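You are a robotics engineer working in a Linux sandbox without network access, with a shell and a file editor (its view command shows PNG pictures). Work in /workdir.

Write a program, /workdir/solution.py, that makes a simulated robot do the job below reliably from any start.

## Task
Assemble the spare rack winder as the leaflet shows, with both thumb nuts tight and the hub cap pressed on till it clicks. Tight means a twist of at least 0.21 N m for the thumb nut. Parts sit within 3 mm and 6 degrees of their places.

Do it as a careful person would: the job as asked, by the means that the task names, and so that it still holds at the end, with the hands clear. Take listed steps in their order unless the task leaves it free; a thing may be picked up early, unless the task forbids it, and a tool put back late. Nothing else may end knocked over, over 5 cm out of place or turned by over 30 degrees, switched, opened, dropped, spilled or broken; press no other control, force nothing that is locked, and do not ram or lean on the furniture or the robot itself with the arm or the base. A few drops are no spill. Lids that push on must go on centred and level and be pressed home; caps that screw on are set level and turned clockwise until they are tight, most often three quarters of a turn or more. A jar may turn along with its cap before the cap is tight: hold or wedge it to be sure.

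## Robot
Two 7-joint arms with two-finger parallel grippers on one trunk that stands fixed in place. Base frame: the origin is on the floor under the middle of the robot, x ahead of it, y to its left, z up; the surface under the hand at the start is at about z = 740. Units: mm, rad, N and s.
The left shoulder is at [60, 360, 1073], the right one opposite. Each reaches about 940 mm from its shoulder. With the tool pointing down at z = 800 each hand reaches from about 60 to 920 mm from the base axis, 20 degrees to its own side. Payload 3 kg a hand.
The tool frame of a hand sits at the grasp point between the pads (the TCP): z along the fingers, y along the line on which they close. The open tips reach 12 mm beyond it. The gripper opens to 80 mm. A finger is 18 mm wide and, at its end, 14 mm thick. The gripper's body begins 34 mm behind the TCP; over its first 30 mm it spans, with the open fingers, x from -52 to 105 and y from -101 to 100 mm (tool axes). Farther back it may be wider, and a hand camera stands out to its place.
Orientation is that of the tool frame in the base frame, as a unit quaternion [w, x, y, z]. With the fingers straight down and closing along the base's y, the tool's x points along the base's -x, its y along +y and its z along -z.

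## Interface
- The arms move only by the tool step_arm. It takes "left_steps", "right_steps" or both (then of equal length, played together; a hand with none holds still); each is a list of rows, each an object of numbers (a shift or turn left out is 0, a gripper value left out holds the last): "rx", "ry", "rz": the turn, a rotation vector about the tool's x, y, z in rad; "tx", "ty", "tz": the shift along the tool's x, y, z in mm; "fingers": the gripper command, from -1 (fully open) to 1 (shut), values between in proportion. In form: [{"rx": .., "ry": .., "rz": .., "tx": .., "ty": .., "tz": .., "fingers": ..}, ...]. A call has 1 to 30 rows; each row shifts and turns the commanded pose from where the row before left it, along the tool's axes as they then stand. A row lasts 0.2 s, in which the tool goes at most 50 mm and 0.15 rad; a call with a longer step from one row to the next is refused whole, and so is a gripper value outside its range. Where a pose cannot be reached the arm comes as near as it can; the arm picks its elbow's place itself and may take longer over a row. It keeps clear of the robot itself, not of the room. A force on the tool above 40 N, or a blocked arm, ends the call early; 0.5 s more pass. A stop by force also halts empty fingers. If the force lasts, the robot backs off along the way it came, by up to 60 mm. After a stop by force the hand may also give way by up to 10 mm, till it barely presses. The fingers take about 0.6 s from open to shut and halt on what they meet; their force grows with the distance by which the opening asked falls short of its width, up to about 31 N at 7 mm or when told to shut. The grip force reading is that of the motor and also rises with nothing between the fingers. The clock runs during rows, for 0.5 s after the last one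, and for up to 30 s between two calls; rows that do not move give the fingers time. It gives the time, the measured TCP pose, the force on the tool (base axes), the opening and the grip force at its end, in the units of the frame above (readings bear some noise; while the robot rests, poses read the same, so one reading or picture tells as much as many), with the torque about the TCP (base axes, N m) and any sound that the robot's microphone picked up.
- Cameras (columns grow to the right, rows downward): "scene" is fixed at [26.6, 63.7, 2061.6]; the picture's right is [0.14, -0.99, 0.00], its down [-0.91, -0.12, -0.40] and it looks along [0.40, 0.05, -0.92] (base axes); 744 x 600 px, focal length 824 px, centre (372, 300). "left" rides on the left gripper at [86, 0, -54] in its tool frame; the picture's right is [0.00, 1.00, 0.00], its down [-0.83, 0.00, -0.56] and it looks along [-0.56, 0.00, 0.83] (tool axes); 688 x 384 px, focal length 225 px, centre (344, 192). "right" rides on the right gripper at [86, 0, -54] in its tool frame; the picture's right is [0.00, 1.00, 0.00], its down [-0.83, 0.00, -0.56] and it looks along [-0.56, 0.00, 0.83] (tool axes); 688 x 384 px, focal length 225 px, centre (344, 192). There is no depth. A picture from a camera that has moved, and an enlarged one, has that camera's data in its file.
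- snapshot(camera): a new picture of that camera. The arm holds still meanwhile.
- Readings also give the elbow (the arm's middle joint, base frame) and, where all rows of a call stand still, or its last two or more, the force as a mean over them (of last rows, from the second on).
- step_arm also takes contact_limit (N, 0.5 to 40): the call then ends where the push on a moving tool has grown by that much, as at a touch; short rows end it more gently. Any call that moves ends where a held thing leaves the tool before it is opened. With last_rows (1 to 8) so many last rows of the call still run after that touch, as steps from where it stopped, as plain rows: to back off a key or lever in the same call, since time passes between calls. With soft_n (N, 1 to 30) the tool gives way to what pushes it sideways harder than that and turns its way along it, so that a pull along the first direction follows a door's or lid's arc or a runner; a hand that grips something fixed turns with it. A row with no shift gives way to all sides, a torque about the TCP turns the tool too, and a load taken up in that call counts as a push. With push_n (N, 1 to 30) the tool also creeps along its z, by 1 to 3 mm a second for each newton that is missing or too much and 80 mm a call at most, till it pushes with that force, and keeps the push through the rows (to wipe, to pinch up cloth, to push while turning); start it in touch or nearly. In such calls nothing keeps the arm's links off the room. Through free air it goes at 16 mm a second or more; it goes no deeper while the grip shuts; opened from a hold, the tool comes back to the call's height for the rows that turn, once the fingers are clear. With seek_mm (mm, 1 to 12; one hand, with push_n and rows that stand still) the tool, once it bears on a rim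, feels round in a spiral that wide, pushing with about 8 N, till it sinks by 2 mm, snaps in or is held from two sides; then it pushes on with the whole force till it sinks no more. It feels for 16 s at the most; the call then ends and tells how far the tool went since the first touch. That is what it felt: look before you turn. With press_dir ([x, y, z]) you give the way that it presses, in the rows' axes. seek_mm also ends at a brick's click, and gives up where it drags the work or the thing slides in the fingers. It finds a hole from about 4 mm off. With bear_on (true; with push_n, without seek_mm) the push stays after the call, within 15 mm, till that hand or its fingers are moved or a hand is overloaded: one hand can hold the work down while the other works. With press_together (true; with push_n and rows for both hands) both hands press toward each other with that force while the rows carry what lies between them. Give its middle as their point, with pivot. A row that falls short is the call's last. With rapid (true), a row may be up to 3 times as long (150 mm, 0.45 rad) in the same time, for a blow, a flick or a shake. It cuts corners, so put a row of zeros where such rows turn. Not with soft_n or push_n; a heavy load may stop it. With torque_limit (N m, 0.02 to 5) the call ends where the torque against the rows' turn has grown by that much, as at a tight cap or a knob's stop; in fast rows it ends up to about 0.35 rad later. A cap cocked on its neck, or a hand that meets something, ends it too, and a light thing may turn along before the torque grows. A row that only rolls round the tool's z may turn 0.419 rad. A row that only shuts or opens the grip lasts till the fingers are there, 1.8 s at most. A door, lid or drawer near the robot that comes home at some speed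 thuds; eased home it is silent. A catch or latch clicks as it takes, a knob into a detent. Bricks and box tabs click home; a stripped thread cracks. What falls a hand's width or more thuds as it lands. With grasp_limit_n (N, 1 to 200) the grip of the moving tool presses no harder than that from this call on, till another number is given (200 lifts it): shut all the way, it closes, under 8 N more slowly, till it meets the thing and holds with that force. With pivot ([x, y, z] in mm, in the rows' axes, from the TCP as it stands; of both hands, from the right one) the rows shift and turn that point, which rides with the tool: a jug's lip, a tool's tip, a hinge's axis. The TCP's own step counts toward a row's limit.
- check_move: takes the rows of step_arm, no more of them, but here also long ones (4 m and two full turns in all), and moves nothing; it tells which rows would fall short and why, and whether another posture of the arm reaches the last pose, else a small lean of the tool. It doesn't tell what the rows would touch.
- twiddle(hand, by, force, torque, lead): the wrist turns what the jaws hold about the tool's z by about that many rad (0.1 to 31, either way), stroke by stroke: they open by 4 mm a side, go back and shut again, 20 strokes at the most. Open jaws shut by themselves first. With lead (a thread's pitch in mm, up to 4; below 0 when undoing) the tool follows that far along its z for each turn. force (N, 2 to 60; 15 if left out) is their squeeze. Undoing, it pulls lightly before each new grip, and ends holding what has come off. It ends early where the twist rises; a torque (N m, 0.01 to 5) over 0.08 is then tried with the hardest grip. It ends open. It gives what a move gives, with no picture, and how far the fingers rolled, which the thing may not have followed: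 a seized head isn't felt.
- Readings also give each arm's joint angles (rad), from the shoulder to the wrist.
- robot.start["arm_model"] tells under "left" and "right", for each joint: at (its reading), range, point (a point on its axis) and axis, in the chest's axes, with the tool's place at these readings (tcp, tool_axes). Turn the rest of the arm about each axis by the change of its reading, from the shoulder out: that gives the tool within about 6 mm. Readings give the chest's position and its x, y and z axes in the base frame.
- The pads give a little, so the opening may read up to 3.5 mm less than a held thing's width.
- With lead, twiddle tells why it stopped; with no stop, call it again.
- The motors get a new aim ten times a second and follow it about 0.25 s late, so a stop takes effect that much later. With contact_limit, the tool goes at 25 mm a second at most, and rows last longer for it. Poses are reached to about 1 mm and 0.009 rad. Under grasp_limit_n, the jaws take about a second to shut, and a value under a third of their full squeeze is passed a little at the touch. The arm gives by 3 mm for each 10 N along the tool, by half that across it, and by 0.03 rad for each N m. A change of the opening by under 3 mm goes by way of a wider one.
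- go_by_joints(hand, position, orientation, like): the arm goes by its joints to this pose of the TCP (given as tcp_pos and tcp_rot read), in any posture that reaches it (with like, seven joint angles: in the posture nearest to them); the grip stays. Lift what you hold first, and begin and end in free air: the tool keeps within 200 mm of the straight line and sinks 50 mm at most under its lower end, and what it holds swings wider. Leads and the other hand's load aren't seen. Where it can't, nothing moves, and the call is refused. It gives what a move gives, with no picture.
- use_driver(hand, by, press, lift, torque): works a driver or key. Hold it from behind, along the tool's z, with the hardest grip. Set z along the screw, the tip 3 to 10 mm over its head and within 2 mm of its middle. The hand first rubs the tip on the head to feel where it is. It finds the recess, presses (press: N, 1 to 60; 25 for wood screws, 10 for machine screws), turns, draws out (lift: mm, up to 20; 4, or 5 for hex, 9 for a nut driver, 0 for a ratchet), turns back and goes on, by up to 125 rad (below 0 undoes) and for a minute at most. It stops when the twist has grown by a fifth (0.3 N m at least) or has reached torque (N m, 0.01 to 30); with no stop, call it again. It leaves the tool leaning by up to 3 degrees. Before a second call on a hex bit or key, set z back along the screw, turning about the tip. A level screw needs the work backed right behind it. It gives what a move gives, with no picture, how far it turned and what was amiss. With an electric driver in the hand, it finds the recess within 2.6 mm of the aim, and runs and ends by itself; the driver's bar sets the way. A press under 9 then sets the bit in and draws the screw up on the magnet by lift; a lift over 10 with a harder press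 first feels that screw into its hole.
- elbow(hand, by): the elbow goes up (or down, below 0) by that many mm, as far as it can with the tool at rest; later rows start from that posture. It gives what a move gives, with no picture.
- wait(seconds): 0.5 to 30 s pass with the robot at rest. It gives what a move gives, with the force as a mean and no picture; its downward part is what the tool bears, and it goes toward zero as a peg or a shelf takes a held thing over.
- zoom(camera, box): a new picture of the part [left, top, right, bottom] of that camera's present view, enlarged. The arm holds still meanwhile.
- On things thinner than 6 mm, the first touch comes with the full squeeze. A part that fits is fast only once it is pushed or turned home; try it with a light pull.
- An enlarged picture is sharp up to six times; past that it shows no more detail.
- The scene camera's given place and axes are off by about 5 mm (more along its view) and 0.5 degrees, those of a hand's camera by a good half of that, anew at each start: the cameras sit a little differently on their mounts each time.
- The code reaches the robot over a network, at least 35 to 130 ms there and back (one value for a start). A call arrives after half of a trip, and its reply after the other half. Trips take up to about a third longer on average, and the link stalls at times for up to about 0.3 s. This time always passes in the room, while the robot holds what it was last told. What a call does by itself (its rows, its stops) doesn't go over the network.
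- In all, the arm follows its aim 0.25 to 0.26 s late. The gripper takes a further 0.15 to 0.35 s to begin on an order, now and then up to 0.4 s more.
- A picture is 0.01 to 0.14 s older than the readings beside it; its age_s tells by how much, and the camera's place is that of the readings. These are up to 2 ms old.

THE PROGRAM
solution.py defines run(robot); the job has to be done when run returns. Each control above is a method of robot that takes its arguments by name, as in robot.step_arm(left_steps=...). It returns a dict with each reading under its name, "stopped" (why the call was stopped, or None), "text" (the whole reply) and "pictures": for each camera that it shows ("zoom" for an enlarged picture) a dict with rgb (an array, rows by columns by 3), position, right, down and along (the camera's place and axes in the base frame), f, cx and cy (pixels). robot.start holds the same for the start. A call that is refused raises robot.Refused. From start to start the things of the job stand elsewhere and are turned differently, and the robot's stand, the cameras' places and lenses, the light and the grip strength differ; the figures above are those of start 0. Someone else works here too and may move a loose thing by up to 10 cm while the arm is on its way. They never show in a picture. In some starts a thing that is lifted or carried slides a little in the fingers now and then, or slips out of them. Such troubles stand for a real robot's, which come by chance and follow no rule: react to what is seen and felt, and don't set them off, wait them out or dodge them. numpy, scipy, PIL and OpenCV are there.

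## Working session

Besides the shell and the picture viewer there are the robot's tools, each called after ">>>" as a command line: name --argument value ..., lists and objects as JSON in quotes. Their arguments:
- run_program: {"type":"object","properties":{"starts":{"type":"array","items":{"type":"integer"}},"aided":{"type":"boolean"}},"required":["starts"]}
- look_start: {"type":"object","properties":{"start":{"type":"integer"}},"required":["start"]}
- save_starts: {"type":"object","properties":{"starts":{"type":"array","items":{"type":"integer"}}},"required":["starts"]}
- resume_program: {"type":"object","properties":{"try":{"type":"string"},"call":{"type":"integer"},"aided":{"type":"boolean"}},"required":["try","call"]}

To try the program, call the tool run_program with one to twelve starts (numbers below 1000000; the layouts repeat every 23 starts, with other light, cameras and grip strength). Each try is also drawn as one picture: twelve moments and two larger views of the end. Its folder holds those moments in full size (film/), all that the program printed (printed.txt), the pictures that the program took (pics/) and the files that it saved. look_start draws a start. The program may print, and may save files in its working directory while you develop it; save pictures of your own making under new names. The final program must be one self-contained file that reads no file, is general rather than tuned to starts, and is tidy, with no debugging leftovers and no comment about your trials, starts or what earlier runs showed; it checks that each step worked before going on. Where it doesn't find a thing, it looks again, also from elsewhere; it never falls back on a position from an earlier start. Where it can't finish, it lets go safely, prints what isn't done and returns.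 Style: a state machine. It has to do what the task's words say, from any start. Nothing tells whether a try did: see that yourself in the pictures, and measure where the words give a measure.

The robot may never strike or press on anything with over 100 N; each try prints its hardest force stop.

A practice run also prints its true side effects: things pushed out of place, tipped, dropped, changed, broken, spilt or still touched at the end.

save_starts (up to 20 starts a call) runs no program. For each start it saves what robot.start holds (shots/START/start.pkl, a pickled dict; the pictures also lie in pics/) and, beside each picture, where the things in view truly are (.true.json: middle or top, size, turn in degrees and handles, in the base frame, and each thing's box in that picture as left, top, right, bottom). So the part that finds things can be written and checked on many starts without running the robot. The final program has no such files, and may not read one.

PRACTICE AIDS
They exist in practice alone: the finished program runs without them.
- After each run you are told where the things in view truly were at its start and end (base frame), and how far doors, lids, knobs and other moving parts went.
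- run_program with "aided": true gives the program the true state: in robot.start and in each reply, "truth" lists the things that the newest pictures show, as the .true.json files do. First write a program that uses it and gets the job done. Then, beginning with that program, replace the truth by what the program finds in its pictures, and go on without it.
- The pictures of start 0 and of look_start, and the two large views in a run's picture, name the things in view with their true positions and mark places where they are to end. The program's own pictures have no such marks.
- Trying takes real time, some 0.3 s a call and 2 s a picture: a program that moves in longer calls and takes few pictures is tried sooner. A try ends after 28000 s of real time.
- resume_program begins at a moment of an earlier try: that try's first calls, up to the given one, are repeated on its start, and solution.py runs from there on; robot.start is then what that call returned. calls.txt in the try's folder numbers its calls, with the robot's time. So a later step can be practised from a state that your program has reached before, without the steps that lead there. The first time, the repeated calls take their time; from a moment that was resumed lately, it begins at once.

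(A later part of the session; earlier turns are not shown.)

>>> run_program --starts '[128,130,131,132,133,135,115,118,120,116,134,136]'

```text
start 128: the program ran to its end; ended at 1860 s after 1009 calls; force stops 0; side effects: none; picture: runs/022_start128/film.png
truly, at the start (base frame, mm): wire drum middle [763.0, 433.0, 756.0], turned 155.0 degrees; wire drum middle [490.0, 435.0, 747.0], turned 100.0 degrees; large gear middle [553.0, 346.0, 754.0], turned 15.0 degrees; ratchet wheel middle [787.0, 165.0, 753.0], turned 105.0 degrees; small gear middle [858.0, 371.0, 750.0], turned -62.0 degrees; pawl middle [516.0, 279.0, 750.0], turned 175.0 degrees; spacer sleeve middle [855.0, -187.0, 764.0], turned -51.0 degrees; spacer sleeve middle [782.0, -253.0, 773.0], turned 83.0 degrees; cover plate middle [763.0, -140.0, 761.0], turned -90.0 degrees; crank handle middle [578.0, -164.0, 755.0], turned 163.0 degrees; thumb nut middle [769.0, 64.0, 747.0], turned 15.0 degrees; thumb nut middle [515.0, 186.0, 747.0], turned -63.0 degrees; hub cap middle [496.0, -235.0, 748.0], turned 179.0 degrees; yellow t-shirt middle [756.0, -384.0, 776.0]; beige parts board middle [693.0, -140.0, 755.0], turned -90.0 degrees; blue wash tub middle [748.0, -388.0, 762.0], turned 90.0 degrees
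truly, at the end (base frame, mm): wire drum middle [664.0, 140.0, 769.0], turned 149.0 degrees; wire drum middle [664.0, 139.0, 755.0], turned 68.0 degrees; large gear middle [664.0, 139.0, 785.0], turned -47.0 degrees; ratchet wheel middle [664.0, 94.0, 761.0], turned 92.0 degrees; small gear middle [665.0, 95.0, 784.0], turned -148.0 degrees; pawl middle [638.0, 79.0, 758.0], turned -109.0 degrees; spacer sleeve middle [664.0, 192.0, 772.0], turned -67.0 degrees; spacer sleeve middle [664.0, 48.0, 772.0], turned 166.0 degrees; cover plate middle [664.0, 119.0, 799.0], turned -90.0 degrees; crank handle middle [690.0, 64.0, 837.0], turned -50.0 degrees; thumb nut middle [665.0, 48.0, 811.0], turned -8.0 degrees; thumb nut middle [664.0, 192.0, 811.0], turned -87.0 degrees; hub cap middle [664.0, 95.0, 842.0], turned -154.0 degrees; green parts board middle [693.0, 380.0, 744.0], turned -90.0 degrees; red t-shirt middle [740.0, 624.0, 776.0]
The pawl does not show under the hand.
The pawl is not where it seemed to be.
carry: the left arm was stopped: stopped in row 21 (left hand): the held thing left the tool; the commanded pose is now the measured one
The pawl has slipped out of the fingers.
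grasp: the left arm was stopped: stopped in row 4 (left hand): the held thing left the tool; the commanded pose is now the measured one
The wire drum has slipped out of the fingers.
carry: the left arm was stopped: stopped in row 12 (left hand): the held thing left the tool; the commanded pose is now the measured one
The wire drum has slipped out of the fingers.
carry: the small gear is no longer in the fingers
The small gear has slipped out of the fingers.
recover: the left arm was stopped: stopped in row 1 (left hand): the held thing left the tool; the commanded pose is now the measured one
The small gear is pushed to where it can be gripped.
inspect: the left arm fell short
inspect: the left arm fell short
end: left 0 states 236 calls 1009 real 3075 cpu 410

start 130: the program ran to its end; ended at 1860 s after 950 calls; force stops 0; side effects: none; picture: runs/022_start130/film.png
truly, at the start (base frame, mm): wire drum middle [614.0, 301.0, 756.0], turned -94.0 degrees; wire drum middle [727.0, 194.0, 747.0], turned -137.0 degrees; large gear middle [698.0, 293.0, 758.0], turned -174.0 degrees; ratchet wheel middle [475.0, 252.0, 753.0], turned 49.0 degrees; small gear middle [521.0, 65.0, 750.0], turned -40.0 degrees; pawl middle [718.0, 362.0, 759.0], turned 34.0 degrees; spacer sleeve middle [762.0, -244.0, 764.0], turned 140.0 degrees; spacer sleeve middle [762.0, -168.0, 764.0], turned 107.0 degrees; cover plate middle [713.0, -140.0, 761.0], turned -90.0 degrees; crank handle middle [646.0, 17.0, 753.0], turned -166.0 degrees; thumb nut middle [449.0, -172.0, 747.0], turned -19.0 degrees; thumb nut middle [541.0, -31.0, 756.0], turned -13.0 degrees; hub cap middle [586.0, -57.0, 757.0], turned -76.0 degrees; green parts board middle [643.0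, 380.0, 744.0], turned -90.0 degrees; winder wall plate middle [618.0, 120.0, 792.0], turned -90.0 degrees; beige parts board middle [643.0, -140.0, 755.0], turned -90.0 degrees
truly, at the end (base frame, mm): wire drum middle [618.0, 143.0, 755.0], turned -127.0 degrees; wire drum middle [618.0, 143.0, 769.0], turned -95.0 degrees; large gear middle [618.0, 143.0, 785.0], turned 159.0 degrees; ratchet wheel middle [616.0, 98.0, 761.0], turned 28.0 degrees; small gear middle [615.0, 98.0, 784.0], turned -28.0 degrees; pawl middle [588.0, 85.0, 758.0], turned -111.0 degrees; spacer sleeve middle [613.0, 51.0, 772.0], turned -92.0 degrees; spacer sleeve middle [621.0, 195.0, 772.0], turned 103.0 degrees; cover plate middle [617.0, 123.0, 799.0], turned -93.0 degrees; crank handle middle [640.0, 66.0, 837.0], turned -53.0 degrees; thumb nut middle [614.0, 51.0, 811.0], turned -14.0 degrees; thumb nut middle [620.0, 195.0, 811.0], turned -9.0 degrees; hub cap middle [616.0, 98.0, 842.0], turned -63.0 degrees; green parts board middle [643.0, 380.0, 744.0], turned -90.0 degrees; red t-shirt middle [690.0, 624.0, 776.0]; yellow t-shirt middle [706.0, -384.0, 776.0]
carry: the left arm was stopped: stopped in row 9 (left hand): the held thing left the tool; the commanded pose is now the measured one
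The wire drum has slipped out of the fingers.
carry: the large gear is no longer in the fingers
The large gear has slipped out of the fingers.
recover: the left arm was stopped: stopped in row 1 (left hand): the held thing left the tool; the commanded pose is now the measured one
The thumb nut does not show under the hand.
The thumb nut is not where it seemed to be.
carry: the crank handle is no longer in the fingers
The crank handle has slipped out of the fingers.
recover: the left arm was stopped: stopped in row 1 (left hand): the held thing left the tool; the commanded pose is now the measured one
The crank handle on the shaft does not show.
grasp: the left arm was stopped: stopped in row 6 (left hand): the held thing left the tool; the commanded pose is now the measured one
The crank handle has slipped out of the fingers.
end: left 0 states 216 calls 950 real 3360 cpu 501

start 131: the program ran to its end; ended at 1105 s after 619 calls; force stops 0; side effects: none; picture: runs/022_start131/film.png
truly, at the start (base frame, mm): wire drum middle [619.0, 360.0, 756.0], turned 59.0 degrees; wire drum middle [521.0, 280.0, 753.0], turned -112.0 degrees; large gear middle [776.0, 329.0, 755.0], turned 150.0 degrees; ratchet wheel middle [750.0, 9.0, 753.0], turned -11.0 degrees; small gear middle [687.0, 343.0, 759.0], turned 142.0 degrees; pawl middle [769.0, 205.0, 750.0], turned 103.0 degrees; spacer sleeve middle [482.0, -215.0, 764.0], turned -39.0 degrees; spacer sleeve middle [703.0, -54.0, 764.0], turned -145.0 degrees; cover plate middle [713.0, -240.0, 761.0], turned -90.0 degrees; crank handle middle [700.0, 148.0, 754.0], turned 159.0 degrees; thumb nut middle [504.0, -34.0, 747.0], turned -164.0 degrees; thumb nut middle [460.0, -130.0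, 747.0], turned 105.0 degrees; hub cap middle [535.0, -281.0, 757.0], turned -138.0 degrees; green parts board middle [643.0, 280.0, 744.0], turned -90.0 degrees; beige parts board middle [643.0, -240.0, 755.0], turned -90.0 degrees; red t-shirt middle [690.0, 524.0, 776.0]
truly, at the end (base frame, mm): wire drum middle [621.0, 41.0, 755.0], turned -75.0 degrees; wire drum middle [620.0, 41.0, 769.0], turned 174.0 degrees; large gear middle [620.0, 41.0, 785.0], turned 116.0 degrees; ratchet wheel middle [621.0, -4.0, 761.0], turned -28.0 degrees; small gear middle [620.0, -4.0, 784.0], turned 78.0 degrees; pawl middle [594.0, -19.0, 758.0], turned -110.0 degrees; spacer sleeve middle [621.0, -51.0, 772.0], turned -27.0 degrees; spacer sleeve middle [620.0, 92.0, 772.0], turned -126.0 degrees; cover plate middle [620.0, 21.0, 799.0], turned -90.0 degrees; crank handle middle [646.0, -35.0, 837.0], turned -50.0 degrees; thumb nut middle [620.0, 93.0, 811.0], turned 169.0 degrees; thumb nut middle [621.0, -51.0, 811.0], turned 86.0 degrees; hub cap middle [621.0, -4.0, 842.0], turned -118.0 degrees; red t-shirt middle [690.0, 524.0, 776.0]; yellow t-shirt middle [706.0, -484.0, 776.0]; blue wash tub middle [698.0, -488.0, 762.0], turned 90.0 degrees
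end: left 0 states 159 calls 619 real 2406 cpu 265

start 132: the program ran to its end; ended at 1060 s after 614 calls; force stops 0; side effects: none; picture: runs/022_start132/film.png
truly, at the start (base frame, mm): wire drum middle [635.0, 340.0, 756.0], turned -148.0 degrees; wire drum middle [586.0, 133.0, 747.0], turned 58.0 degrees; large gear middle [656.0, 245.0, 758.0], turned 94.0 degrees; ratchet wheel middle [599.0, 55.0, 753.0], turned -24.0 degrees; small gear middle [769.0, 217.0, 759.0], turned 41.0 degrees; pawl middle [535.0, 288.0, 750.0], turned 148.0 degrees; spacer sleeve middle [660.0, -126.0, 773.0], turned -109.0 degrees; spacer sleeve middle [455.0, -219.0, 764.0], turned 133.0 degrees; cover plate middle [813.0, -240.0, 761.0], turned -90.0 degrees; crank handle middle [807.0, 77.0, 750.0], turned -85.0 degrees; thumb nut middle [570.0, -344.0, 747.0], turned -110.0 degrees; thumb nut middle [905.0, -292.0, 747.0], turned -163.0 degrees; hub cap middle [577.0, -60.0, 748.0], turned 135.0 degrees; green parts board middle [743.0, 280.0, 744.0], turned -90.0 degrees; winder wall plate middle [718.0, 20.0, 792.0], turned -90.0 degrees; beige parts board middle [743.0, -240.0, 755.0], turned -90.0 degrees
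truly, at the end (base frame, mm): wire drum middle [718.0, 40.0, 755.0], turned -173.0 degrees; wire drum middle [717.0, 40.0, 769.0], turned 68.0 degrees; large gear middle [717.0, 41.0, 785.0], turned 94.0 degrees; ratchet wheel middle [717.0, -4.0, 761.0], turned -29.0 degrees; small gear middle [717.0, -5.0, 784.0], turned 23.0 degrees; pawl middle [691.0, -19.0, 758.0], turned -109.0 degrees; spacer sleeve middle [717.0, 93.0, 772.0], turned -119.0 degrees; spacer sleeve middle [717.0, -51.0, 772.0], turned 160.0 degrees; cover plate middle [717.0, 20.0, 799.0], turned -90.0 degrees; crank handle middle [743.0, -36.0, 837.0], turned -50.0 degrees; thumb nut middle [717.0, -52.0, 811.0], turned -109.0 degrees; thumb nut middle [717.0, 92.0, 811.0], turned -150.0 degrees; hub cap middle [717.0, -5.0, 842.0], turned 115.0 degrees
end: left 0 states 157 calls 614 real 2188 cpu 223

start 133: the program ran to its end; ended at 1176 s after 655 calls; force stops 0; side effects: none; picture: runs/022_start133/film.png
truly, at the start (base frame, mm): wire drum middle [461.0, 149.0, 747.0], turned 163.0 degrees; wire drum middle [590.0, 329.0, 756.0], turned -93.0 degrees; large gear middle [683.0, 314.0, 758.0], turned -79.0 degrees; ratchet wheel middle [852.0, 339.0, 753.0], turned 26.0 degrees; small gear middle [677.0, 206.0, 759.0], turned 88.0 degrees; pawl middle [444.0, 268.0, 750.0], turned -167.0 degrees; spacer sleeve middle [496.0, -26.0, 764.0], turned -16.0 degrees; spacer sleeve middle [560.0, -206.0, 773.0], turned -92.0 degrees; cover plate middle [713.0, -240.0, 761.0], turned -90.0 degrees; crank handle middle [721.0, -37.0, 750.0], turned -71.0 degrees; thumb nut middle [718.0, 68.0, 747.0], turned 134.0 degrees; thumb nut middle [422.0, -172.0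, 747.0], turned -26.0 degrees; hub cap middle [796.0, -283.0, 748.0], turned 105.0 degrees; green parts board middle [643.0, 280.0, 744.0], turned -90.0 degrees; beige parts board middle [643.0, -240.0, 755.0], turned -90.0 degrees; winder wall plate middle [618.0, 20.0, 792.0], turned -90.0 degrees
truly, at the end (base frame, mm): wire drum middle [613.0, 43.0, 769.0], turned 147.0 degrees; wire drum middle [613.0, 43.0, 755.0], turned -123.0 degrees; large gear middle [614.0, 42.0, 785.0], turned -101.0 degrees; ratchet wheel middle [613.0, -3.0, 761.0], turned 0.0 degrees; small gear middle [613.0, -2.0, 784.0], turned -58.0 degrees; pawl middle [586.0, -17.0, 758.0], turned -109.0 degrees; spacer sleeve middle [614.0, 94.0, 772.0], turned 0.0 degrees; spacer sleeve middle [613.0, -50.0, 772.0], turned -97.0 degrees; cover plate middle [613.0, 23.0, 799.0], turned -91.0 degrees; crank handle middle [638.0, -34.0, 837.0], turned -52.0 degrees; thumb nut middle [614.0, 94.0, 811.0], turned 116.0 degrees; thumb nut middle [613.0, -50.0, 811.0], turned -34.0 degrees; hub cap middle [613.0, -3.0, 842.0], turned 134.0 degrees; red t-shirt middle [690.0, 524.0, 776.0]; yellow t-shirt middle [706.0, -484.0, 776.0]; blue wash tub middle [698.0, -488.0, 762.0], turned 90.0 degrees
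carry: the left arm was stopped: stopped in row 8 (left hand): the held thing left the tool; the commanded pose is now the measured one
The small gear has slipped out of the fingers.
end: left 0 states 165 calls 655 real 2374 cpu 246

start 135: the program ran to its end; ended at 1133 s after 650 calls; force stops 0; side effects: none; picture: runs/022_start135/film.png
truly, at the start (base frame, mm): wire drum middle [536.0, 154.0, 756.0], turned 14.0 degrees; wire drum middle [640.0, 138.0, 756.0], turned 105.0 degrees; large gear middle [445.0, 250.0, 749.0], turned 145.0 degrees; ratchet wheel middle [818.0, 231.0, 753.0], turned -47.0 degrees; small gear middle [746.0, 133.0, 759.0], turned -9.0 degrees; pawl middle [700.0, 282.0, 759.0], turned -138.0 degrees; spacer sleeve middle [414.0, -192.0, 764.0], turned -115.0 degrees; spacer sleeve middle [466.0, -210.0, 764.0], turned -143.0 degrees; cover plate middle [713.0, -290.0, 761.0], turned -90.0 degrees; crank handle middle [504.0, 13.0, 749.0], turned 131.0 degrees; thumb nut middle [792.0, -331.0, 747.0], turned -30.0 degrees; thumb nut middle [524.0, -387.0, 749.0], turned -54.0 degrees; hub cap middle [573.0, -315.0, 757.0], turned 106.0 degrees; beige parts board middle [643.0, -290.0, 755.0], turned -90.0 degrees; yellow t-shirt middle [706.0, -534.0, 776.0]; blue wash tub middle [698.0, -538.0, 762.0], turned 90.0 degrees
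truly, at the end (base frame, mm): wire drum middle [619.0, -9.0, 755.0], turned 1.0 degrees; wire drum middle [619.0, -9.0, 769.0], turned 91.0 degrees; large gear middle [619.0, -9.0, 785.0], turned 121.0 degrees; ratchet wheel middle [618.0, -54.0, 761.0], turned -74.0 degrees; small gear middle [618.0, -54.0, 784.0], turned -23.0 degrees; pawl middle [591.0, -69.0, 758.0], turned -109.0 degrees; spacer sleeve middle [620.0, 43.0, 772.0], turned -89.0 degrees; spacer sleeve middle [617.0, -102.0, 772.0], turned -121.0 degrees; cover plate middle [618.0, -30.0, 799.0], turned -91.0 degrees; crank handle middle [642.0, -87.0, 837.0], turned -53.0 degrees; thumb nut middle [619.0, 42.0, 811.0], turned -16.0 degrees; thumb nut middle [617.0, -101.0, 811.0], turned -52.0 degrees; hub cap middle [618.0, -55.0, 842.0], turned 134.0 degrees; red t-shirt middle [690.0, 474.0, 776.0]; yellow t-shirt middle [706.0, -534.0, 776.0]; white wash tub middle [698.0, 478.0, 762.0], turned 90.0 degrees
end: left 0 states 162 calls 650 real 2410 cpu 280

start 115: the program ran to its end; ended at 1159 s after 665 calls; force stops 0; side effects: none; picture: runs/022_start115/film.png
truly, at the start (base frame, mm): wire drum middle [583.0, 420.0, 756.0], turned -90.0 degrees; wire drum middle [462.0, 91.0, 747.0], turned -70.0 degrees; large gear middle [438.0, 378.0, 749.0], turned 172.0 degrees; ratchet wheel middle [485.0, 225.0, 753.0], turned -115.0 degrees; small gear middle [667.0, 339.0, 759.0], turned 50.0 degrees; pawl middle [710.0, 68.0, 750.0], turned -88.0 degrees; spacer sleeve middle [500.0, -20.0, 764.0], turned 40.0 degrees; spacer sleeve middle [489.0, -82.0, 764.0], turned -28.0 degrees; cover plate middle [713.0, -190.0, 761.0], turned -90.0 degrees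; crank handle middle [590.0, -113.0, 758.0], turned -101.0 degrees; thumb nut middle [773.0, 84.0, 747.0], turned 169.0 degrees; thumb nut middle [440.0, -170.0, 747.0], turned -66.0 degrees; hub cap middle [707.0, -63.0, 757.0], turned 68.0 degrees; beige parts board middle [643.0, -190.0, 755.0], turned -90.0 degrees; green parts board middle [643.0, 330.0, 744.0], turned -90.0 degrees; yellow t-shirt middle [706.0, -434.0, 776.0]
truly, at the end (base frame, mm): wire drum middle [613.0, 97.0, 755.0], turned 168.0 degrees; wire drum middle [613.0, 97.0, 769.0], turned -115.0 degrees; large gear middle [613.0, 97.0, 785.0], turned 140.0 degrees; ratchet wheel middle [614.0, 52.0, 761.0], turned -133.0 degrees; small gear middle [614.0, 52.0, 784.0], turned 29.0 degrees; pawl middle [588.0, 36.0, 758.0], turned -109.0 degrees; spacer sleeve middle [613.0, 148.0, 772.0], turned 55.0 degrees; spacer sleeve middle [614.0, 5.0, 772.0], turned -76.0 degrees; cover plate middle [613.0, 77.0, 799.0], turned -89.0 degrees; crank handle middle [639.0, 21.0, 837.0], turned -50.0 degrees; thumb nut middle [612.0, 148.0, 811.0], turned 145.0 degrees; thumb nut middle [614.0, 4.0, 811.0], turned -72.0 degrees; hub cap middle [613.0, 51.0, 842.0], turned 68.0 degrees; red t-shirt middle [691.0, 576.0, 776.0]; yellow t-shirt middle [706.0, -434.0, 776.0]; white wash tub middle [698.0, 580.0, 762.0], turned 90.0 degrees
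The ratchet wheel does not show under the hand.
The ratchet wheel is not where it seemed to be.
end: left 0 states 170 calls 665 real 2481 cpu 298

start 118: the program ran to its end; ended at 1189 s after 659 calls; force stops 0; side effects: none; picture: runs/022_start118/film.png
truly, at the start (base frame, mm): wire drum middle [686.0, 320.0, 756.0], turned -143.0 degrees; wire drum middle [558.0, 305.0, 756.0], turned 87.0 degrees; large gear middle [688.0, 431.0, 758.0], turned -159.0 degrees; ratchet wheel middle [519.0, 478.0, 753.0], turned 88.0 degrees; small gear middle [489.0, 350.0, 750.0], turned 50.0 degrees; pawl middle [755.0, 352.0, 759.0], turned -36.0 degrees; spacer sleeve middle [662.0, -125.0, 773.0], turned -124.0 degrees; spacer sleeve middle [732.0, 47.0, 764.0], turned 17.0 degrees; cover plate middle [713.0, -140.0, 761.0], turned -90.0 degrees; crank handle middle [537.0, 105.0, 753.0], turned -119.0 degrees; thumb nut middle [721.0, 136.0, 747.0], turned -61.0 degrees; thumb nut middle [535.0, -18.0, 756.0], turned 58.0 degrees; hub cap middle [425.0, -178.0, 748.0], turned -103.0 degrees; beige parts board middle [643.0, -140.0, 755.0], turned -90.0 degrees; green parts board middle [650.0, 372.0, 744.0], turned -89.0 degrees; yellow t-shirt middle [706.0, -384.0, 776.0]
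truly, at the end (base frame, mm): wire drum middle [618.0, 142.0, 755.0], turned -160.0 degrees; wire drum middle [618.0, 142.0, 769.0], turned 73.0 degrees; large gear middle [618.0, 142.0, 785.0], turned 171.0 degrees; ratchet wheel middle [619.0, 97.0, 761.0], turned 46.0 degrees; small gear middle [618.0, 98.0, 784.0], turned 15.0 degrees; pawl middle [591.0, 82.0, 758.0], turned -109.0 degrees; spacer sleeve middle [618.0, 51.0, 772.0], turned -133.0 degrees; spacer sleeve middle [618.0, 194.0, 772.0], turned 60.0 degrees; cover plate middle [618.0, 122.0, 799.0], turned -90.0 degrees; crank handle middle [644.0, 66.0, 837.0], turned -51.0 degrees; thumb nut middle [618.0, 194.0, 811.0], turned -80.0 degrees; thumb nut middle [618.0, 50.0, 811.0], turned 49.0 degrees; hub cap middle [618.0, 97.0, 842.0], turned -78.0 degrees; red t-shirt middle [690.0, 624.0, 776.0]; green parts board middle [650.0, 372.0, 744.0], turned -89.0 degrees; yellow t-shirt middle [706.0, -384.0, 776.0]
The crank handle is moved to a free spot first.
carry: the right arm was stopped: stopped in row 12 (right hand): the held thing left the tool; the commanded pose is now the measured one
The cover plate has slipped out of the fingers.
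end: left 0 states 178 calls 659 real 2460 cpu 301

start 120: the program ran to its end; ended at 1223 s after 659 calls; force stops 0; side effects: none; picture: runs/022_start120/film.png
truly, at the start (base frame, mm): wire drum middle [463.0, 236.0, 747.0], turned -39.0 degrees; wire drum middle [479.0, 355.0, 747.0], turned -41.0 degrees; large gear middle [775.0, 383.0, 755.0], turned 149.0 degrees; ratchet wheel middle [467.0, 482.0, 753.0], turned 137.0 degrees; small gear middle [632.0, 260.0, 759.0], turned 58.0 degrees; pawl middle [747.0, 213.0, 759.0], turned 77.0 degrees; spacer sleeve middle [523.0, -291.0, 764.0], turned 134.0 degrees; spacer sleeve middle [648.0, -129.0, 773.0], turned 36.0 degrees; cover plate middle [713.0, -190.0, 761.0], turned -90.0 degrees; crank handle middle [541.0, 90.0, 750.0], turned 113.0 degrees; thumb nut middle [650.0, -221.0, 756.0], turned -171.0 degrees; thumb nut middle [508.0, -12.0, 747.0], turned 165.0 degrees; hub cap middle [466.0, -129.0, 748.0], turned 72.0 degrees; beige parts board middle [643.0, -190.0, 755.0], turned -90.0 degrees; winder wall plate middle [618.0, 70.0, 792.0], turned -90.0 degrees; yellow t-shirt middle [706.0, -434.0, 776.0]
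truly, at the end (base frame, mm): wire drum middle [619.0, 92.0, 769.0], turned -55.0 degrees; wire drum middle [619.0, 92.0, 755.0], turned -71.0 degrees; large gear middle [619.0, 91.0, 785.0], turned 113.0 degrees; ratchet wheel middle [618.0, 46.0, 761.0], turned 75.0 degrees; small gear middle [618.0, 46.0, 784.0], turned 34.0 degrees; pawl middle [591.0, 32.0, 758.0], turned -110.0 degrees; spacer sleeve middle [616.0, 0.0, 772.0], turned 131.0 degrees; spacer sleeve middle [620.0, 143.0, 772.0], turned 60.0 degrees; cover plate middle [618.0, 71.0, 799.0], turned -92.0 degrees; crank handle middle [642.0, 14.0, 837.0], turned -53.0 degrees; thumb nut middle [616.0, -1.0, 811.0], turned -175.0 degrees; thumb nut middle [621.0, 143.0, 811.0], turned 142.0 degrees; hub cap middle [618.0, 46.0, 842.0], turned 97.0 degrees; red t-shirt middle [690.0, 574.0, 776.0]; yellow t-shirt middle [706.0, -434.0, 776.0]; white wash tub middle [698.0, 578.0, 762.0], turned 90.0 degrees
The ratchet wheel does not show under the hand.
The ratchet wheel is not where it seemed to be.
end: left 0 states 165 calls 659 real 2483 cpu 288

start 116: the program ran to its end; ended at 1857 s after 991 calls; force stops 0; side effects: none; picture: runs/022_start116/film.png
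truly, at the start (base frame, mm): wire drum middle [426.0, 211.0, 747.0], turned 41.0 degrees; wire drum middle [743.0, 91.0, 747.0], turned -104.0 degrees; large gear middle [865.0, 330.0, 749.0], turned -19.0 degrees; ratchet wheel middle [494.0, 33.0, 753.0], turned 166.0 degrees; small gear middle [577.0, 207.0, 759.0], turned -5.0 degrees; pawl middle [391.0, 386.0, 750.0], turned 36.0 degrees; spacer sleeve middle [380.0, -226.0, 764.0], turned -119.0 degrees; spacer sleeve middle [835.0, -302.0, 764.0], turned -142.0 degrees; cover plate middle [713.0, -240.0, 761.0], turned -90.0 degrees; crank handle middle [756.0, -120.0, 755.0], turned 148.0 degrees; thumb nut middle [444.0, -241.0, 747.0], turned -98.0 degrees; thumb nut middle [516.0, 89.0, 747.0], turned 17.0 degrees; hub cap middle [579.0, -344.0, 757.0], turned 46.0 degrees; green parts board middle [631.0, 274.0, 744.0], turned -91.0 degrees; beige parts board middle [643.0, -240.0, 755.0], turned -90.0 degrees; winder wall plate middle [618.0, 20.0, 792.0], turned -90.0 degrees
truly, at the end (base frame, mm): wire drum middle [618.0, 38.0, 755.0], turned -6.0 degrees; wire drum middle [618.0, 38.0, 769.0], turned -151.0 degrees; large gear middle [618.0, 38.0, 785.0], turned -51.0 degrees; ratchet wheel middle [618.0, -7.0, 761.0], turned -83.0 degrees; small gear middle [618.0, -7.0, 784.0], turned -21.0 degrees; pawl middle [591.0, -22.0, 758.0], turned -109.0 degrees; spacer sleeve middle [619.0, 90.0, 772.0], turned -82.0 degrees; spacer sleeve middle [618.0, -54.0, 772.0], turned -103.0 degrees; cover plate middle [618.0, 18.0, 799.0], turned -90.0 degrees; crank handle middle [643.0, -39.0, 837.0], turned -52.0 degrees; thumb nut middle [618.0, -54.0, 811.0], turned -104.0 degrees; thumb nut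 middle [619.0, 90.0, 811.0], turned -22.0 degrees; hub cap middle [618.0, -7.0, 842.0], turned -147.0 degrees; red t-shirt middle [690.0, 524.0, 776.0]; yellow t-shirt middle [706.0, -484.0, 776.0]; white wash tub middle [698.0, 528.0, 762.0], turned 90.0 degrees
carry: the ratchet wheel is no longer in the fingers
The ratchet wheel has slipped out of the fingers.
recover: the right arm was stopped: stopped in row 1 (right hand): the held thing left the tool; the commanded pose is now the measured one
carry: the left arm was stopped: stopped in row 8 (left hand): the held thing left the tool; the commanded pose is now the measured one
The ratchet wheel has slipped out of the fingers.
The thumb nut is moved to a free spot first.
The ratchet wheel does not show under the hand.
The ratchet wheel does not show under the hand.
carry: the right arm was stopped: stopped in row 15 (right hand): the held thing left the tool; the commanded pose is now the measured one
The ratchet wheel has slipped out of the fingers.
The fingers did not close on the ratchet wheel.
The fingers did not close on the crank handle.
The fingers did not close on the crank handle.
carry: the crank handle is no longer in the fingers
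The crank handle has slipped out of the fingers.
recover: the right arm was stopped: stopped in row 1 (right hand): the held thing left the tool; the commanded pose is now the measured one
carry: the crank handle is no longer in the fingers
The crank handle has slipped out of the fingers.
recover: the right arm was stopped: stopped in row 1 (right hand): the held thing left the tool; the commanded pose is now the measured one
carry: the right arm was stopped: stopped in row 15 (right hand): the held thing left the tool; the commanded pose is now the measured one
The hub cap has slipped out of the fingers.
The hub cap on the shaft does not show.
end: left 0 states 252 calls 991 real 3247 cpu 498

start 134: the program ran to its end; ended at 1308 s after 731 calls; force stops 1, the hardest at 40 N; side effects: none; picture: runs/022_start134/film.png
truly, at the start (base frame, mm): wire drum middle [406.0, 465.0, 747.0], turned -32.0 degrees; wire drum middle [702.0, 280.0, 756.0], turned 162.0 degrees; large gear middle [567.0, 246.0, 758.0], turned -101.0 degrees; ratchet wheel middle [462.0, 147.0, 753.0], turned -122.0 degrees; small gear middle [714.0, 124.0, 750.0], turned 10.0 degrees; pawl middle [491.0, 286.0, 750.0], turned 158.0 degrees; spacer sleeve middle [439.0, -88.0, 764.0], turned 109.0 degrees; spacer sleeve middle [507.0, -358.0, 764.0], turned -45.0 degrees; cover plate middle [713.0, -190.0, 761.0], turned -90.0 degrees; crank handle middle [632.0, -153.0, 784.0], turned -32.0 degrees; thumb nut middle [531.0, -43.0, 747.0], turned 126.0 degrees; thumb nut middle [474.0, 73.0, 747.0], turned 54.0 degrees; hub cap middle [523.0, -169.0, 750.0], turned 89.0 degrees; green parts board middle [643.0, 330.0, 744.0], turned -90.0 degrees; beige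 parts board middle [643.0, -190.0, 755.0], turned -90.0 degrees; winder wall plate middle [618.0, 70.0, 792.0], turned -90.0 degrees
truly, at the end (base frame, mm): wire drum middle [605.0, 103.0, 755.0], turned -32.0 degrees; wire drum middle [605.0, 103.0, 769.0], turned -171.0 degrees; large gear middle [605.0, 103.0, 785.0], turned -118.0 degrees; ratchet wheel middle [605.0, 58.0, 761.0], turned -134.0 degrees; small gear middle [604.0, 58.0, 784.0], turned 6.0 degrees; pawl middle [578.0, 42.0, 758.0], turned -109.0 degrees; spacer sleeve middle [605.0, 154.0, 772.0], turned 135.0 degrees; spacer sleeve middle [605.0, 11.0, 772.0], turned -13.0 degrees; cover plate middle [605.0, 83.0, 799.0], turned -90.0 degrees; crank handle middle [629.0, 26.0, 837.0], turned -51.0 degrees; thumb nut middle [604.0, 10.0, 811.0], turned 100.0 degrees; thumb nut middle [605.0, 154.0, 811.0], turned 33.0 degrees; hub cap middle [604.0, 57.0, 842.0], turned 56.0 degrees; red t-shirt middle [690.0, 574.0, 776.0]; yellow t-shirt middle [706.0, -434.0, 776.0]; white wash tub middle [698.0, 578.0, 762.0], turned 90.0 degrees
The pawl does not show under the hand.
The pawl is not where it seemed to be.
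end: left 0 states 179 calls 731 real 2767 cpu 443

start 136: the program ran to its end; ended at 1230 s after 670 calls; force stops 0; side effects: none; picture: runs/022_start136/film.png
truly, at the start (base frame, mm): wire drum middle [502.0, 200.0, 747.0], turned -40.0 degrees; wire drum middle [519.0, 299.0, 747.0], turned 159.0 degrees; large gear middle [750.0, 192.0, 758.0], turned -1.0 degrees; ratchet wheel middle [839.0, 226.0, 762.0], turned -145.0 degrees; small gear middle [772.0, 296.0, 759.0], turned 31.0 degrees; pawl middle [824.0, 50.0, 750.0], turned 114.0 degrees; spacer sleeve middle [583.0, -162.0, 764.0], turned 132.0 degrees; spacer sleeve middle [649.0, -263.0, 773.0], turned 88.0 degrees; cover plate middle [813.0, -240.0, 761.0], turned -90.0 degrees; crank handle middle [852.0, -68.0, 754.0], turned 125.0 degrees; thumb nut middle [672.0, -218.0, 756.0], turned 107.0 degrees; thumb nut middle [619.0, -307.0, 753.0], turned 82.0 degrees; hub cap middle [763.0, -179.0, 757.0], turned -45.0 degrees; beige parts board middle [743.0, -240.0, 755.0], turned -90.0 degrees; winder wall plate middle [718.0, 20.0, 792.0], turned -90.0 degrees; green parts board middle [743.0, 280.0, 744.0], turned -90.0 degrees
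truly, at the end (base frame, mm): wire drum middle [717.0, 42.0, 769.0], turned -59.0 degrees; wire drum middle [717.0, 42.0, 755.0], turned 139.0 degrees; large gear middle [717.0, 41.0, 785.0], turned -9.0 degrees; ratchet wheel middle [717.0, -3.0, 761.0], turned -165.0 degrees; small gear middle [716.0, -3.0, 784.0], turned 7.0 degrees; pawl middle [690.0, -18.0, 758.0], turned -109.0 degrees; spacer sleeve middle [718.0, 93.0, 772.0], turned 149.0 degrees; spacer sleeve middle [716.0, -50.0, 772.0], turned 102.0 degrees; cover plate middle [717.0, 21.0, 799.0], turned -91.0 degrees; crank handle middle [742.0, -35.0, 837.0], turned -51.0 degrees; thumb nut middle [718.0, 94.0, 811.0], turned 83.0 degrees; thumb nut middle [717.0, -50.0, 811.0], turned 17.0 degrees; hub cap middle [717.0, -3.0, 842.0], turned -64.0 degrees
The fingers did not close on the hub cap.
The fingers did not close on the hub cap.
end: left 0 states 180 calls 670 real 2544 cpu 292
```

```bash
cd /workdir && for r in runs/022_*; do echo "== $r"; grep -h -i -E "fasten|snap|twist|torque" $r/log.txt | cut -c1-220 | tail -8; done; ls runs/022_start116
```

```text
== runs/022_start115
    stop: stopped in row 9 (left hand): the torque grew by the amount asked; the commanded pose is now the measured one [612.1 146.1 821. ] [-0.9 -0.8  1. ]
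    F [-0.6 -0.2  1.5] Tz 0.38 fastened True
    stop: stopped in row 7 (left hand): the torque grew by the amount asked; the commanded pose is now the measured one [614.9   4.3 821.3] [0.4 0.1 0.3]
    F [-3.4 -0.5 -0.1] Tz 0.41 fastened True
    ~ heard: snap
    F [1.4 0.4 7.1] Tz 0.10 fastened True
== runs/022_start116
    stop: stopped in row 7 (right hand): the torque grew by the amount asked; the commanded pose is now the measured one [618.   94.4 821. ] [-0.1  0.   1.1]
    F [ 0.4  0.9 -0.1] Tz 0.40 fastened True
    stop: stopped in row 11 (right hand): the torque grew by the amount asked; the commanded pose is now the measured on [616.8 -51.8 820.7] [ 0.2  0.3 -0.5]
    F [ 2.4  1.1 -0.3] Tz 0.38 fastened True
    ~ heard: snap
    F [-1.2 -1.5  7.9] Tz -0.01 fastened True
== runs/022_start118
    stop: stopped in row 7 (left hand): the torque grew by the amount asked; the commanded pose is now the measured one [617.6 194.6 820.6] [ 0.4  0.7 -0.1]
    F [ 0.7 -1.1 -0.9] Tz 0.40 fastened True
    stop: stopped in row 10 (left hand): the torque grew by the amount asked; the commanded pose is now the measured one [618.2  49.6 820.7] [ 1.8 -0.8  0.5]
    F [-1.1 -0.1  1.2] Tz 0.43 fastened True
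    ~ heard: snap
    F [-0.9  2.4  8.2] Tz 0.03 fastened True
== runs/022_start120
    stop: stopped in row 9 (left hand): the torque grew by the amount asked; the commanded pose is now the measured one [620.1 144.5 820.9] [-1.1 -0.1  1.6]
    F [-0.9  1.5  3.4] Tz 0.38 fastened True
    stop: stopped in row 9 (right hand): the torque grew by the amount asked; the commanded pose is now the measured one [616.2  -1.2 821.9] [ 0.1  0.5 -0.4]
    F [-1.3 -1.8  1.4] Tz 0.51 fastened True
    ~ heard: snap
    F [-3.9  1.9  8.6] Tz -0.02 fastened True
== runs/022_start128
    stop: stopped in row 9 (left hand): the torque grew by the amount asked; the commanded pose is now the measured one [663.8 192.5 821.2] [ 2.  -1.6  0.3]
    F [ 2.8 -1.2  3.1] Tz 0.37 fastened True
    stop: stopped in row 9 (left hand): the torque grew by the amount asked; the commanded pose is now the measured one [665.1  46.6 820.2] [-0.5 -0.6  0.4]
    F [ 2.9  2.1 -0.6] Tz 0.40 fastened True
    ~ heard: snap
    F [-1.5 -0.1  7.4] Tz -0.04 fastened True
== runs/022_start130
    stop: stopped in row 5 (left hand): the torque grew by the amount asked; the commanded pose is now the measured one [620.1 200.4 821. ] [-0.2  0.3  0.3]
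    F [-1.3  0.8  1.3] Tz 0.39 fastened True
    stop: stopped in row 3 (left hand): the torque grew by the amount asked; the commanded pose is now the measured one [613.2  51.2 821.5] [-0.3  1.8  0.1]
    F [-3.3  0.4  0.3] Tz 0.45 fastened True
    ~ heard: snap
    F [-1.3 -2.3  8.9] Tz -0.01 fastened True
== runs/022_start131
    stop: stopped in row 13 (right hand): the torque grew by the amount asked; the commanded pose is now the measured on [619.1  93.6 820.8] [ 0.1  0.  -0.2]
    F [0.3 0.1 0.4] Tz 0.37 fastened True
    stop: stopped in row 5 (right hand): the torque grew by the amount asked; the commanded pose is now the measured one [621.3 -52.1 820.8] [ 0.   1.  -0.4]
    F [-2.9 -3.9 -0.4] Tz 0.49 fastened True
    ~ heard: snap
    F [-0.8 -2.   8.8] Tz 0.00 fastened True
== runs/022_start132
    stop: stopped in row 8 (left hand): the torque grew by the amount asked; the commanded pose is now the measured one [717.4  94.2 821.2] [ 0.2 -0.1 -0.2]
    F [1.1 0.  0. ] Tz 0.42 fastened True
    stop: stopped in row 7 (right hand): the torque grew by the amount asked; the commanded pose is now the measured one [717.3 -51.2 821.9] [0.8 1.4 0.2]
    F [-0.6 -0.3  0.1] Tz 0.47 fastened True
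    ~ heard: snap
    F [-2.2 -0.3  9.4] Tz -0.03 fastened True
== runs/022_start133
    stop: stopped in row 9 (left hand): the torque grew by the amount asked; the commanded pose is now the measured one [615.1  94.  821.9] [-0.4  1.9  0.9]
    F [ 0.4 -0.6  0.4] Tz 0.39 fastened True
    stop: stopped in row 8 (left hand): the torque grew by the amount asked; the commanded pose is now the measured one [613.2 -49.7 820.8] [0.5 0.9 0. ]
    F [ 0.1 -1.1  0.1] Tz 0.39 fastened True
    ~ heard: snap
    F [-3.6  0.5  8.6] Tz -0.05 fastened True
== runs/022_start134
    stop: stopped in row 7 (left hand): the torque grew by the amount asked; the commanded pose is now the measured one [605.6 154.8 821. ] [ 0.1  0.  -0.1]
    F [-1.3  2.5  0.7] Tz 0.36 fastened True
    stop: stopped in row 9 (left hand): the torque grew by the amount asked; the commanded pose is now the measured one [605.2  10.2 821.4] [ 1.3 -0.8  0.6]
    F [-1.8  0.3 -3.2] Tz 0.46 fastened True
    ~ heard: snap
    F [-3.7 -3.6 11.7] Tz 0.00 fastened True
== runs/022_start135
    stop: stopped in row 3 (right hand): the torque grew by the amount asked; the commanded pose is now the measured one [618.9  42.9 821.4] [ 1.1  2.4 -0.3]
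    F [ 1.6 -2.  -0.4] Tz 0.39 fastened True
    stop: stopped in row 6 (right hand): the torque grew by the amount asked; the commanded pose is now the measured one [ 617.4 -101.3  821.1] [-0.8 -0.7  0.5]
    F [-1.4 -3.2  0.5] Tz 0.45 fastened True
    ~ heard: snap
    F [ 1.3 -0.4  6.6] Tz -0.05 fastened True
== runs/022_start136
    stop: stopped in row 10 (left hand): the torque grew by the amount asked; the commanded pose is now the measured one [717.4  95.5 820.4] [-1.3  1.3  0.4]
    F [-1.2 -1.6 -0.1] Tz 0.43 fastened True
    stop: stopped in row 8 (right hand): the torque grew by the amount asked; the commanded pose is now the measured one [716.8 -50.2 820.6] [0.2 1.3 0.2]
    F [-0.2 -1.8  0.1] Tz 0.30 fastened True
    ~ heard: snap
    F [-0.8 -1.3  9.2] Tz 0.02 fastened True
calls.txt
cases.pkl
ck003_24.bin
ck004_49.bin
ck005_49.bin
ck006_53.bin
ck007_54.bin
ck008_61.bin
ck011_65.bin
ck012_65.bin
ck013_90.bin
ck014_90.bin
ck015_94.bin
ck016_95.bin
ck017_102.bin
ck019_107.bin
ck020_107.bin
ck021_132.bin
ck022_132.bin
ck023_136.bin
ck025_136.bin
ck026_136.bin
ck027_140.bin
ck028_141.bin
ck029_147.bin
ck032_154.bin
ck033_154.bin
ck034_158.bin
ck035_159.bin
ck036_161.bin
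ck037_165.bin
ck038_166.bin
ck039_168.bin
ck040_172.bin
ck041_173.bin
ck042_178.bin
ck044_183.bin
ck045_183.bin
ck046_208.bin
ck047_208.bin
ck048_212.bin
ck049_213.bin
ck050_220.bin
ck051_224.bin
ck052_225.bin
ck053_230.bin
ck054_233.bin
ck057_239.bin
ck059_242.bin
ck060_242.bin
ck061_246.bin
ck062_247.bin
ck063_257.bin
ck064_261.bin
ck067_270.bin
ck069_273.bin
ck070_273.bin
ck071_277.bin
ck072_280.bin
ck073_288.bin
ck074_291.bin
ck077_299.bin
ck079_302.bin
ck080_302.bin
ck081_307.bin
ck082_308.bin
ck083_317.bin
ck084_320.bin
ck087_329.bin
ck089_332.bin
ck090_332.bin
ck091_336.bin
ck092_337.bin
ck093_342.bin
ck094_345.bin
ck097_353.bin
ck099_356.bin
ck100_356.bin
ck101_360.bin
ck102_360.bin
ck103_364.bin
ck104_364.bin
ck105_368.bin
ck106_369.bin
ck107_374.bin
ck108_377.bin
ck111_385.bin
ck113_392.bin
ck114_392.bin
ck115_396.bin
ck116_397.bin
ck117_403.bin
ck118_406.bin
ck121_417.bin
ck123_420.bin
ck124_420.bin
ck125_425.bin
ck126_426.bin
ck127_433.bin
ck128_436.bin
ck131_444.bin
ck133_447.bin
ck134_447.bin
ck136_450.bin
ck137_450.bin
ck138_454.bin
ck139_455.bin
ck140_461.bin
ck141_464.bin
ck143_471.bin
ck144_474.bin
ck146_480.bin
ck149_488.bin
ck151_491.bin
ck152_491.bin
ck153_495.bin
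ck154_496.bin
ck155_501.bin
ck156_504.bin
ck159_511.bin
ck160_514.bin
ck163_596.bin
ck165_599.bin
ck166_599.bin
ck167_603.bin
ck168_604.bin
ck169_610.bin
ck170_613.bin
ck173_621.bin
ck174_624.bin
ck177_709.bin
ck179_712.bin
ck180_712.bin
ck181_716.bin
ck182_717.bin
ck183_723.bin
ck184_727.bin
ck185_729.bin
ck186_736.bin
ck187_742.bin
ck188_743.bin
ck189_750.bin
ck192_754.bin
ck193_754.bin
ck194_780.bin
ck195_780.bin
ck196_785.bin
ck197_786.bin
ck198_792.bin
ck201_796.bin
ck202_796.bin
ck203_821.bin
ck204_821.bin
ck205_826.bin
ck206_827.bin
ck207_833.bin
ck208_837.bin
ck211_852.bin
ck214_863.bin
ck216_866.bin
ck217_866.bin
ck218_870.bin
ck219_871.bin
ck220_877.bin
ck222_882.bin
ck223_882.bin
ck224_889.bin
ck225_914.bin
ck226_914.bin
ck227_918.bin
ck228_919.bin
ck229_925.bin
ck231_933.bin
ck232_937.bin
ck233_938.bin
ck234_943.bin
ck236_951.bin
ck237_955.bin
ck238_956.bin
ck239_962.bin
ck240_965.bin
ck244_981.bin
ck246_984.bin
ck247_984.bin
ck249_987.bin
ck250_987.bin
film
film.png
log.txt
pics
printed.txt
solution.py
```

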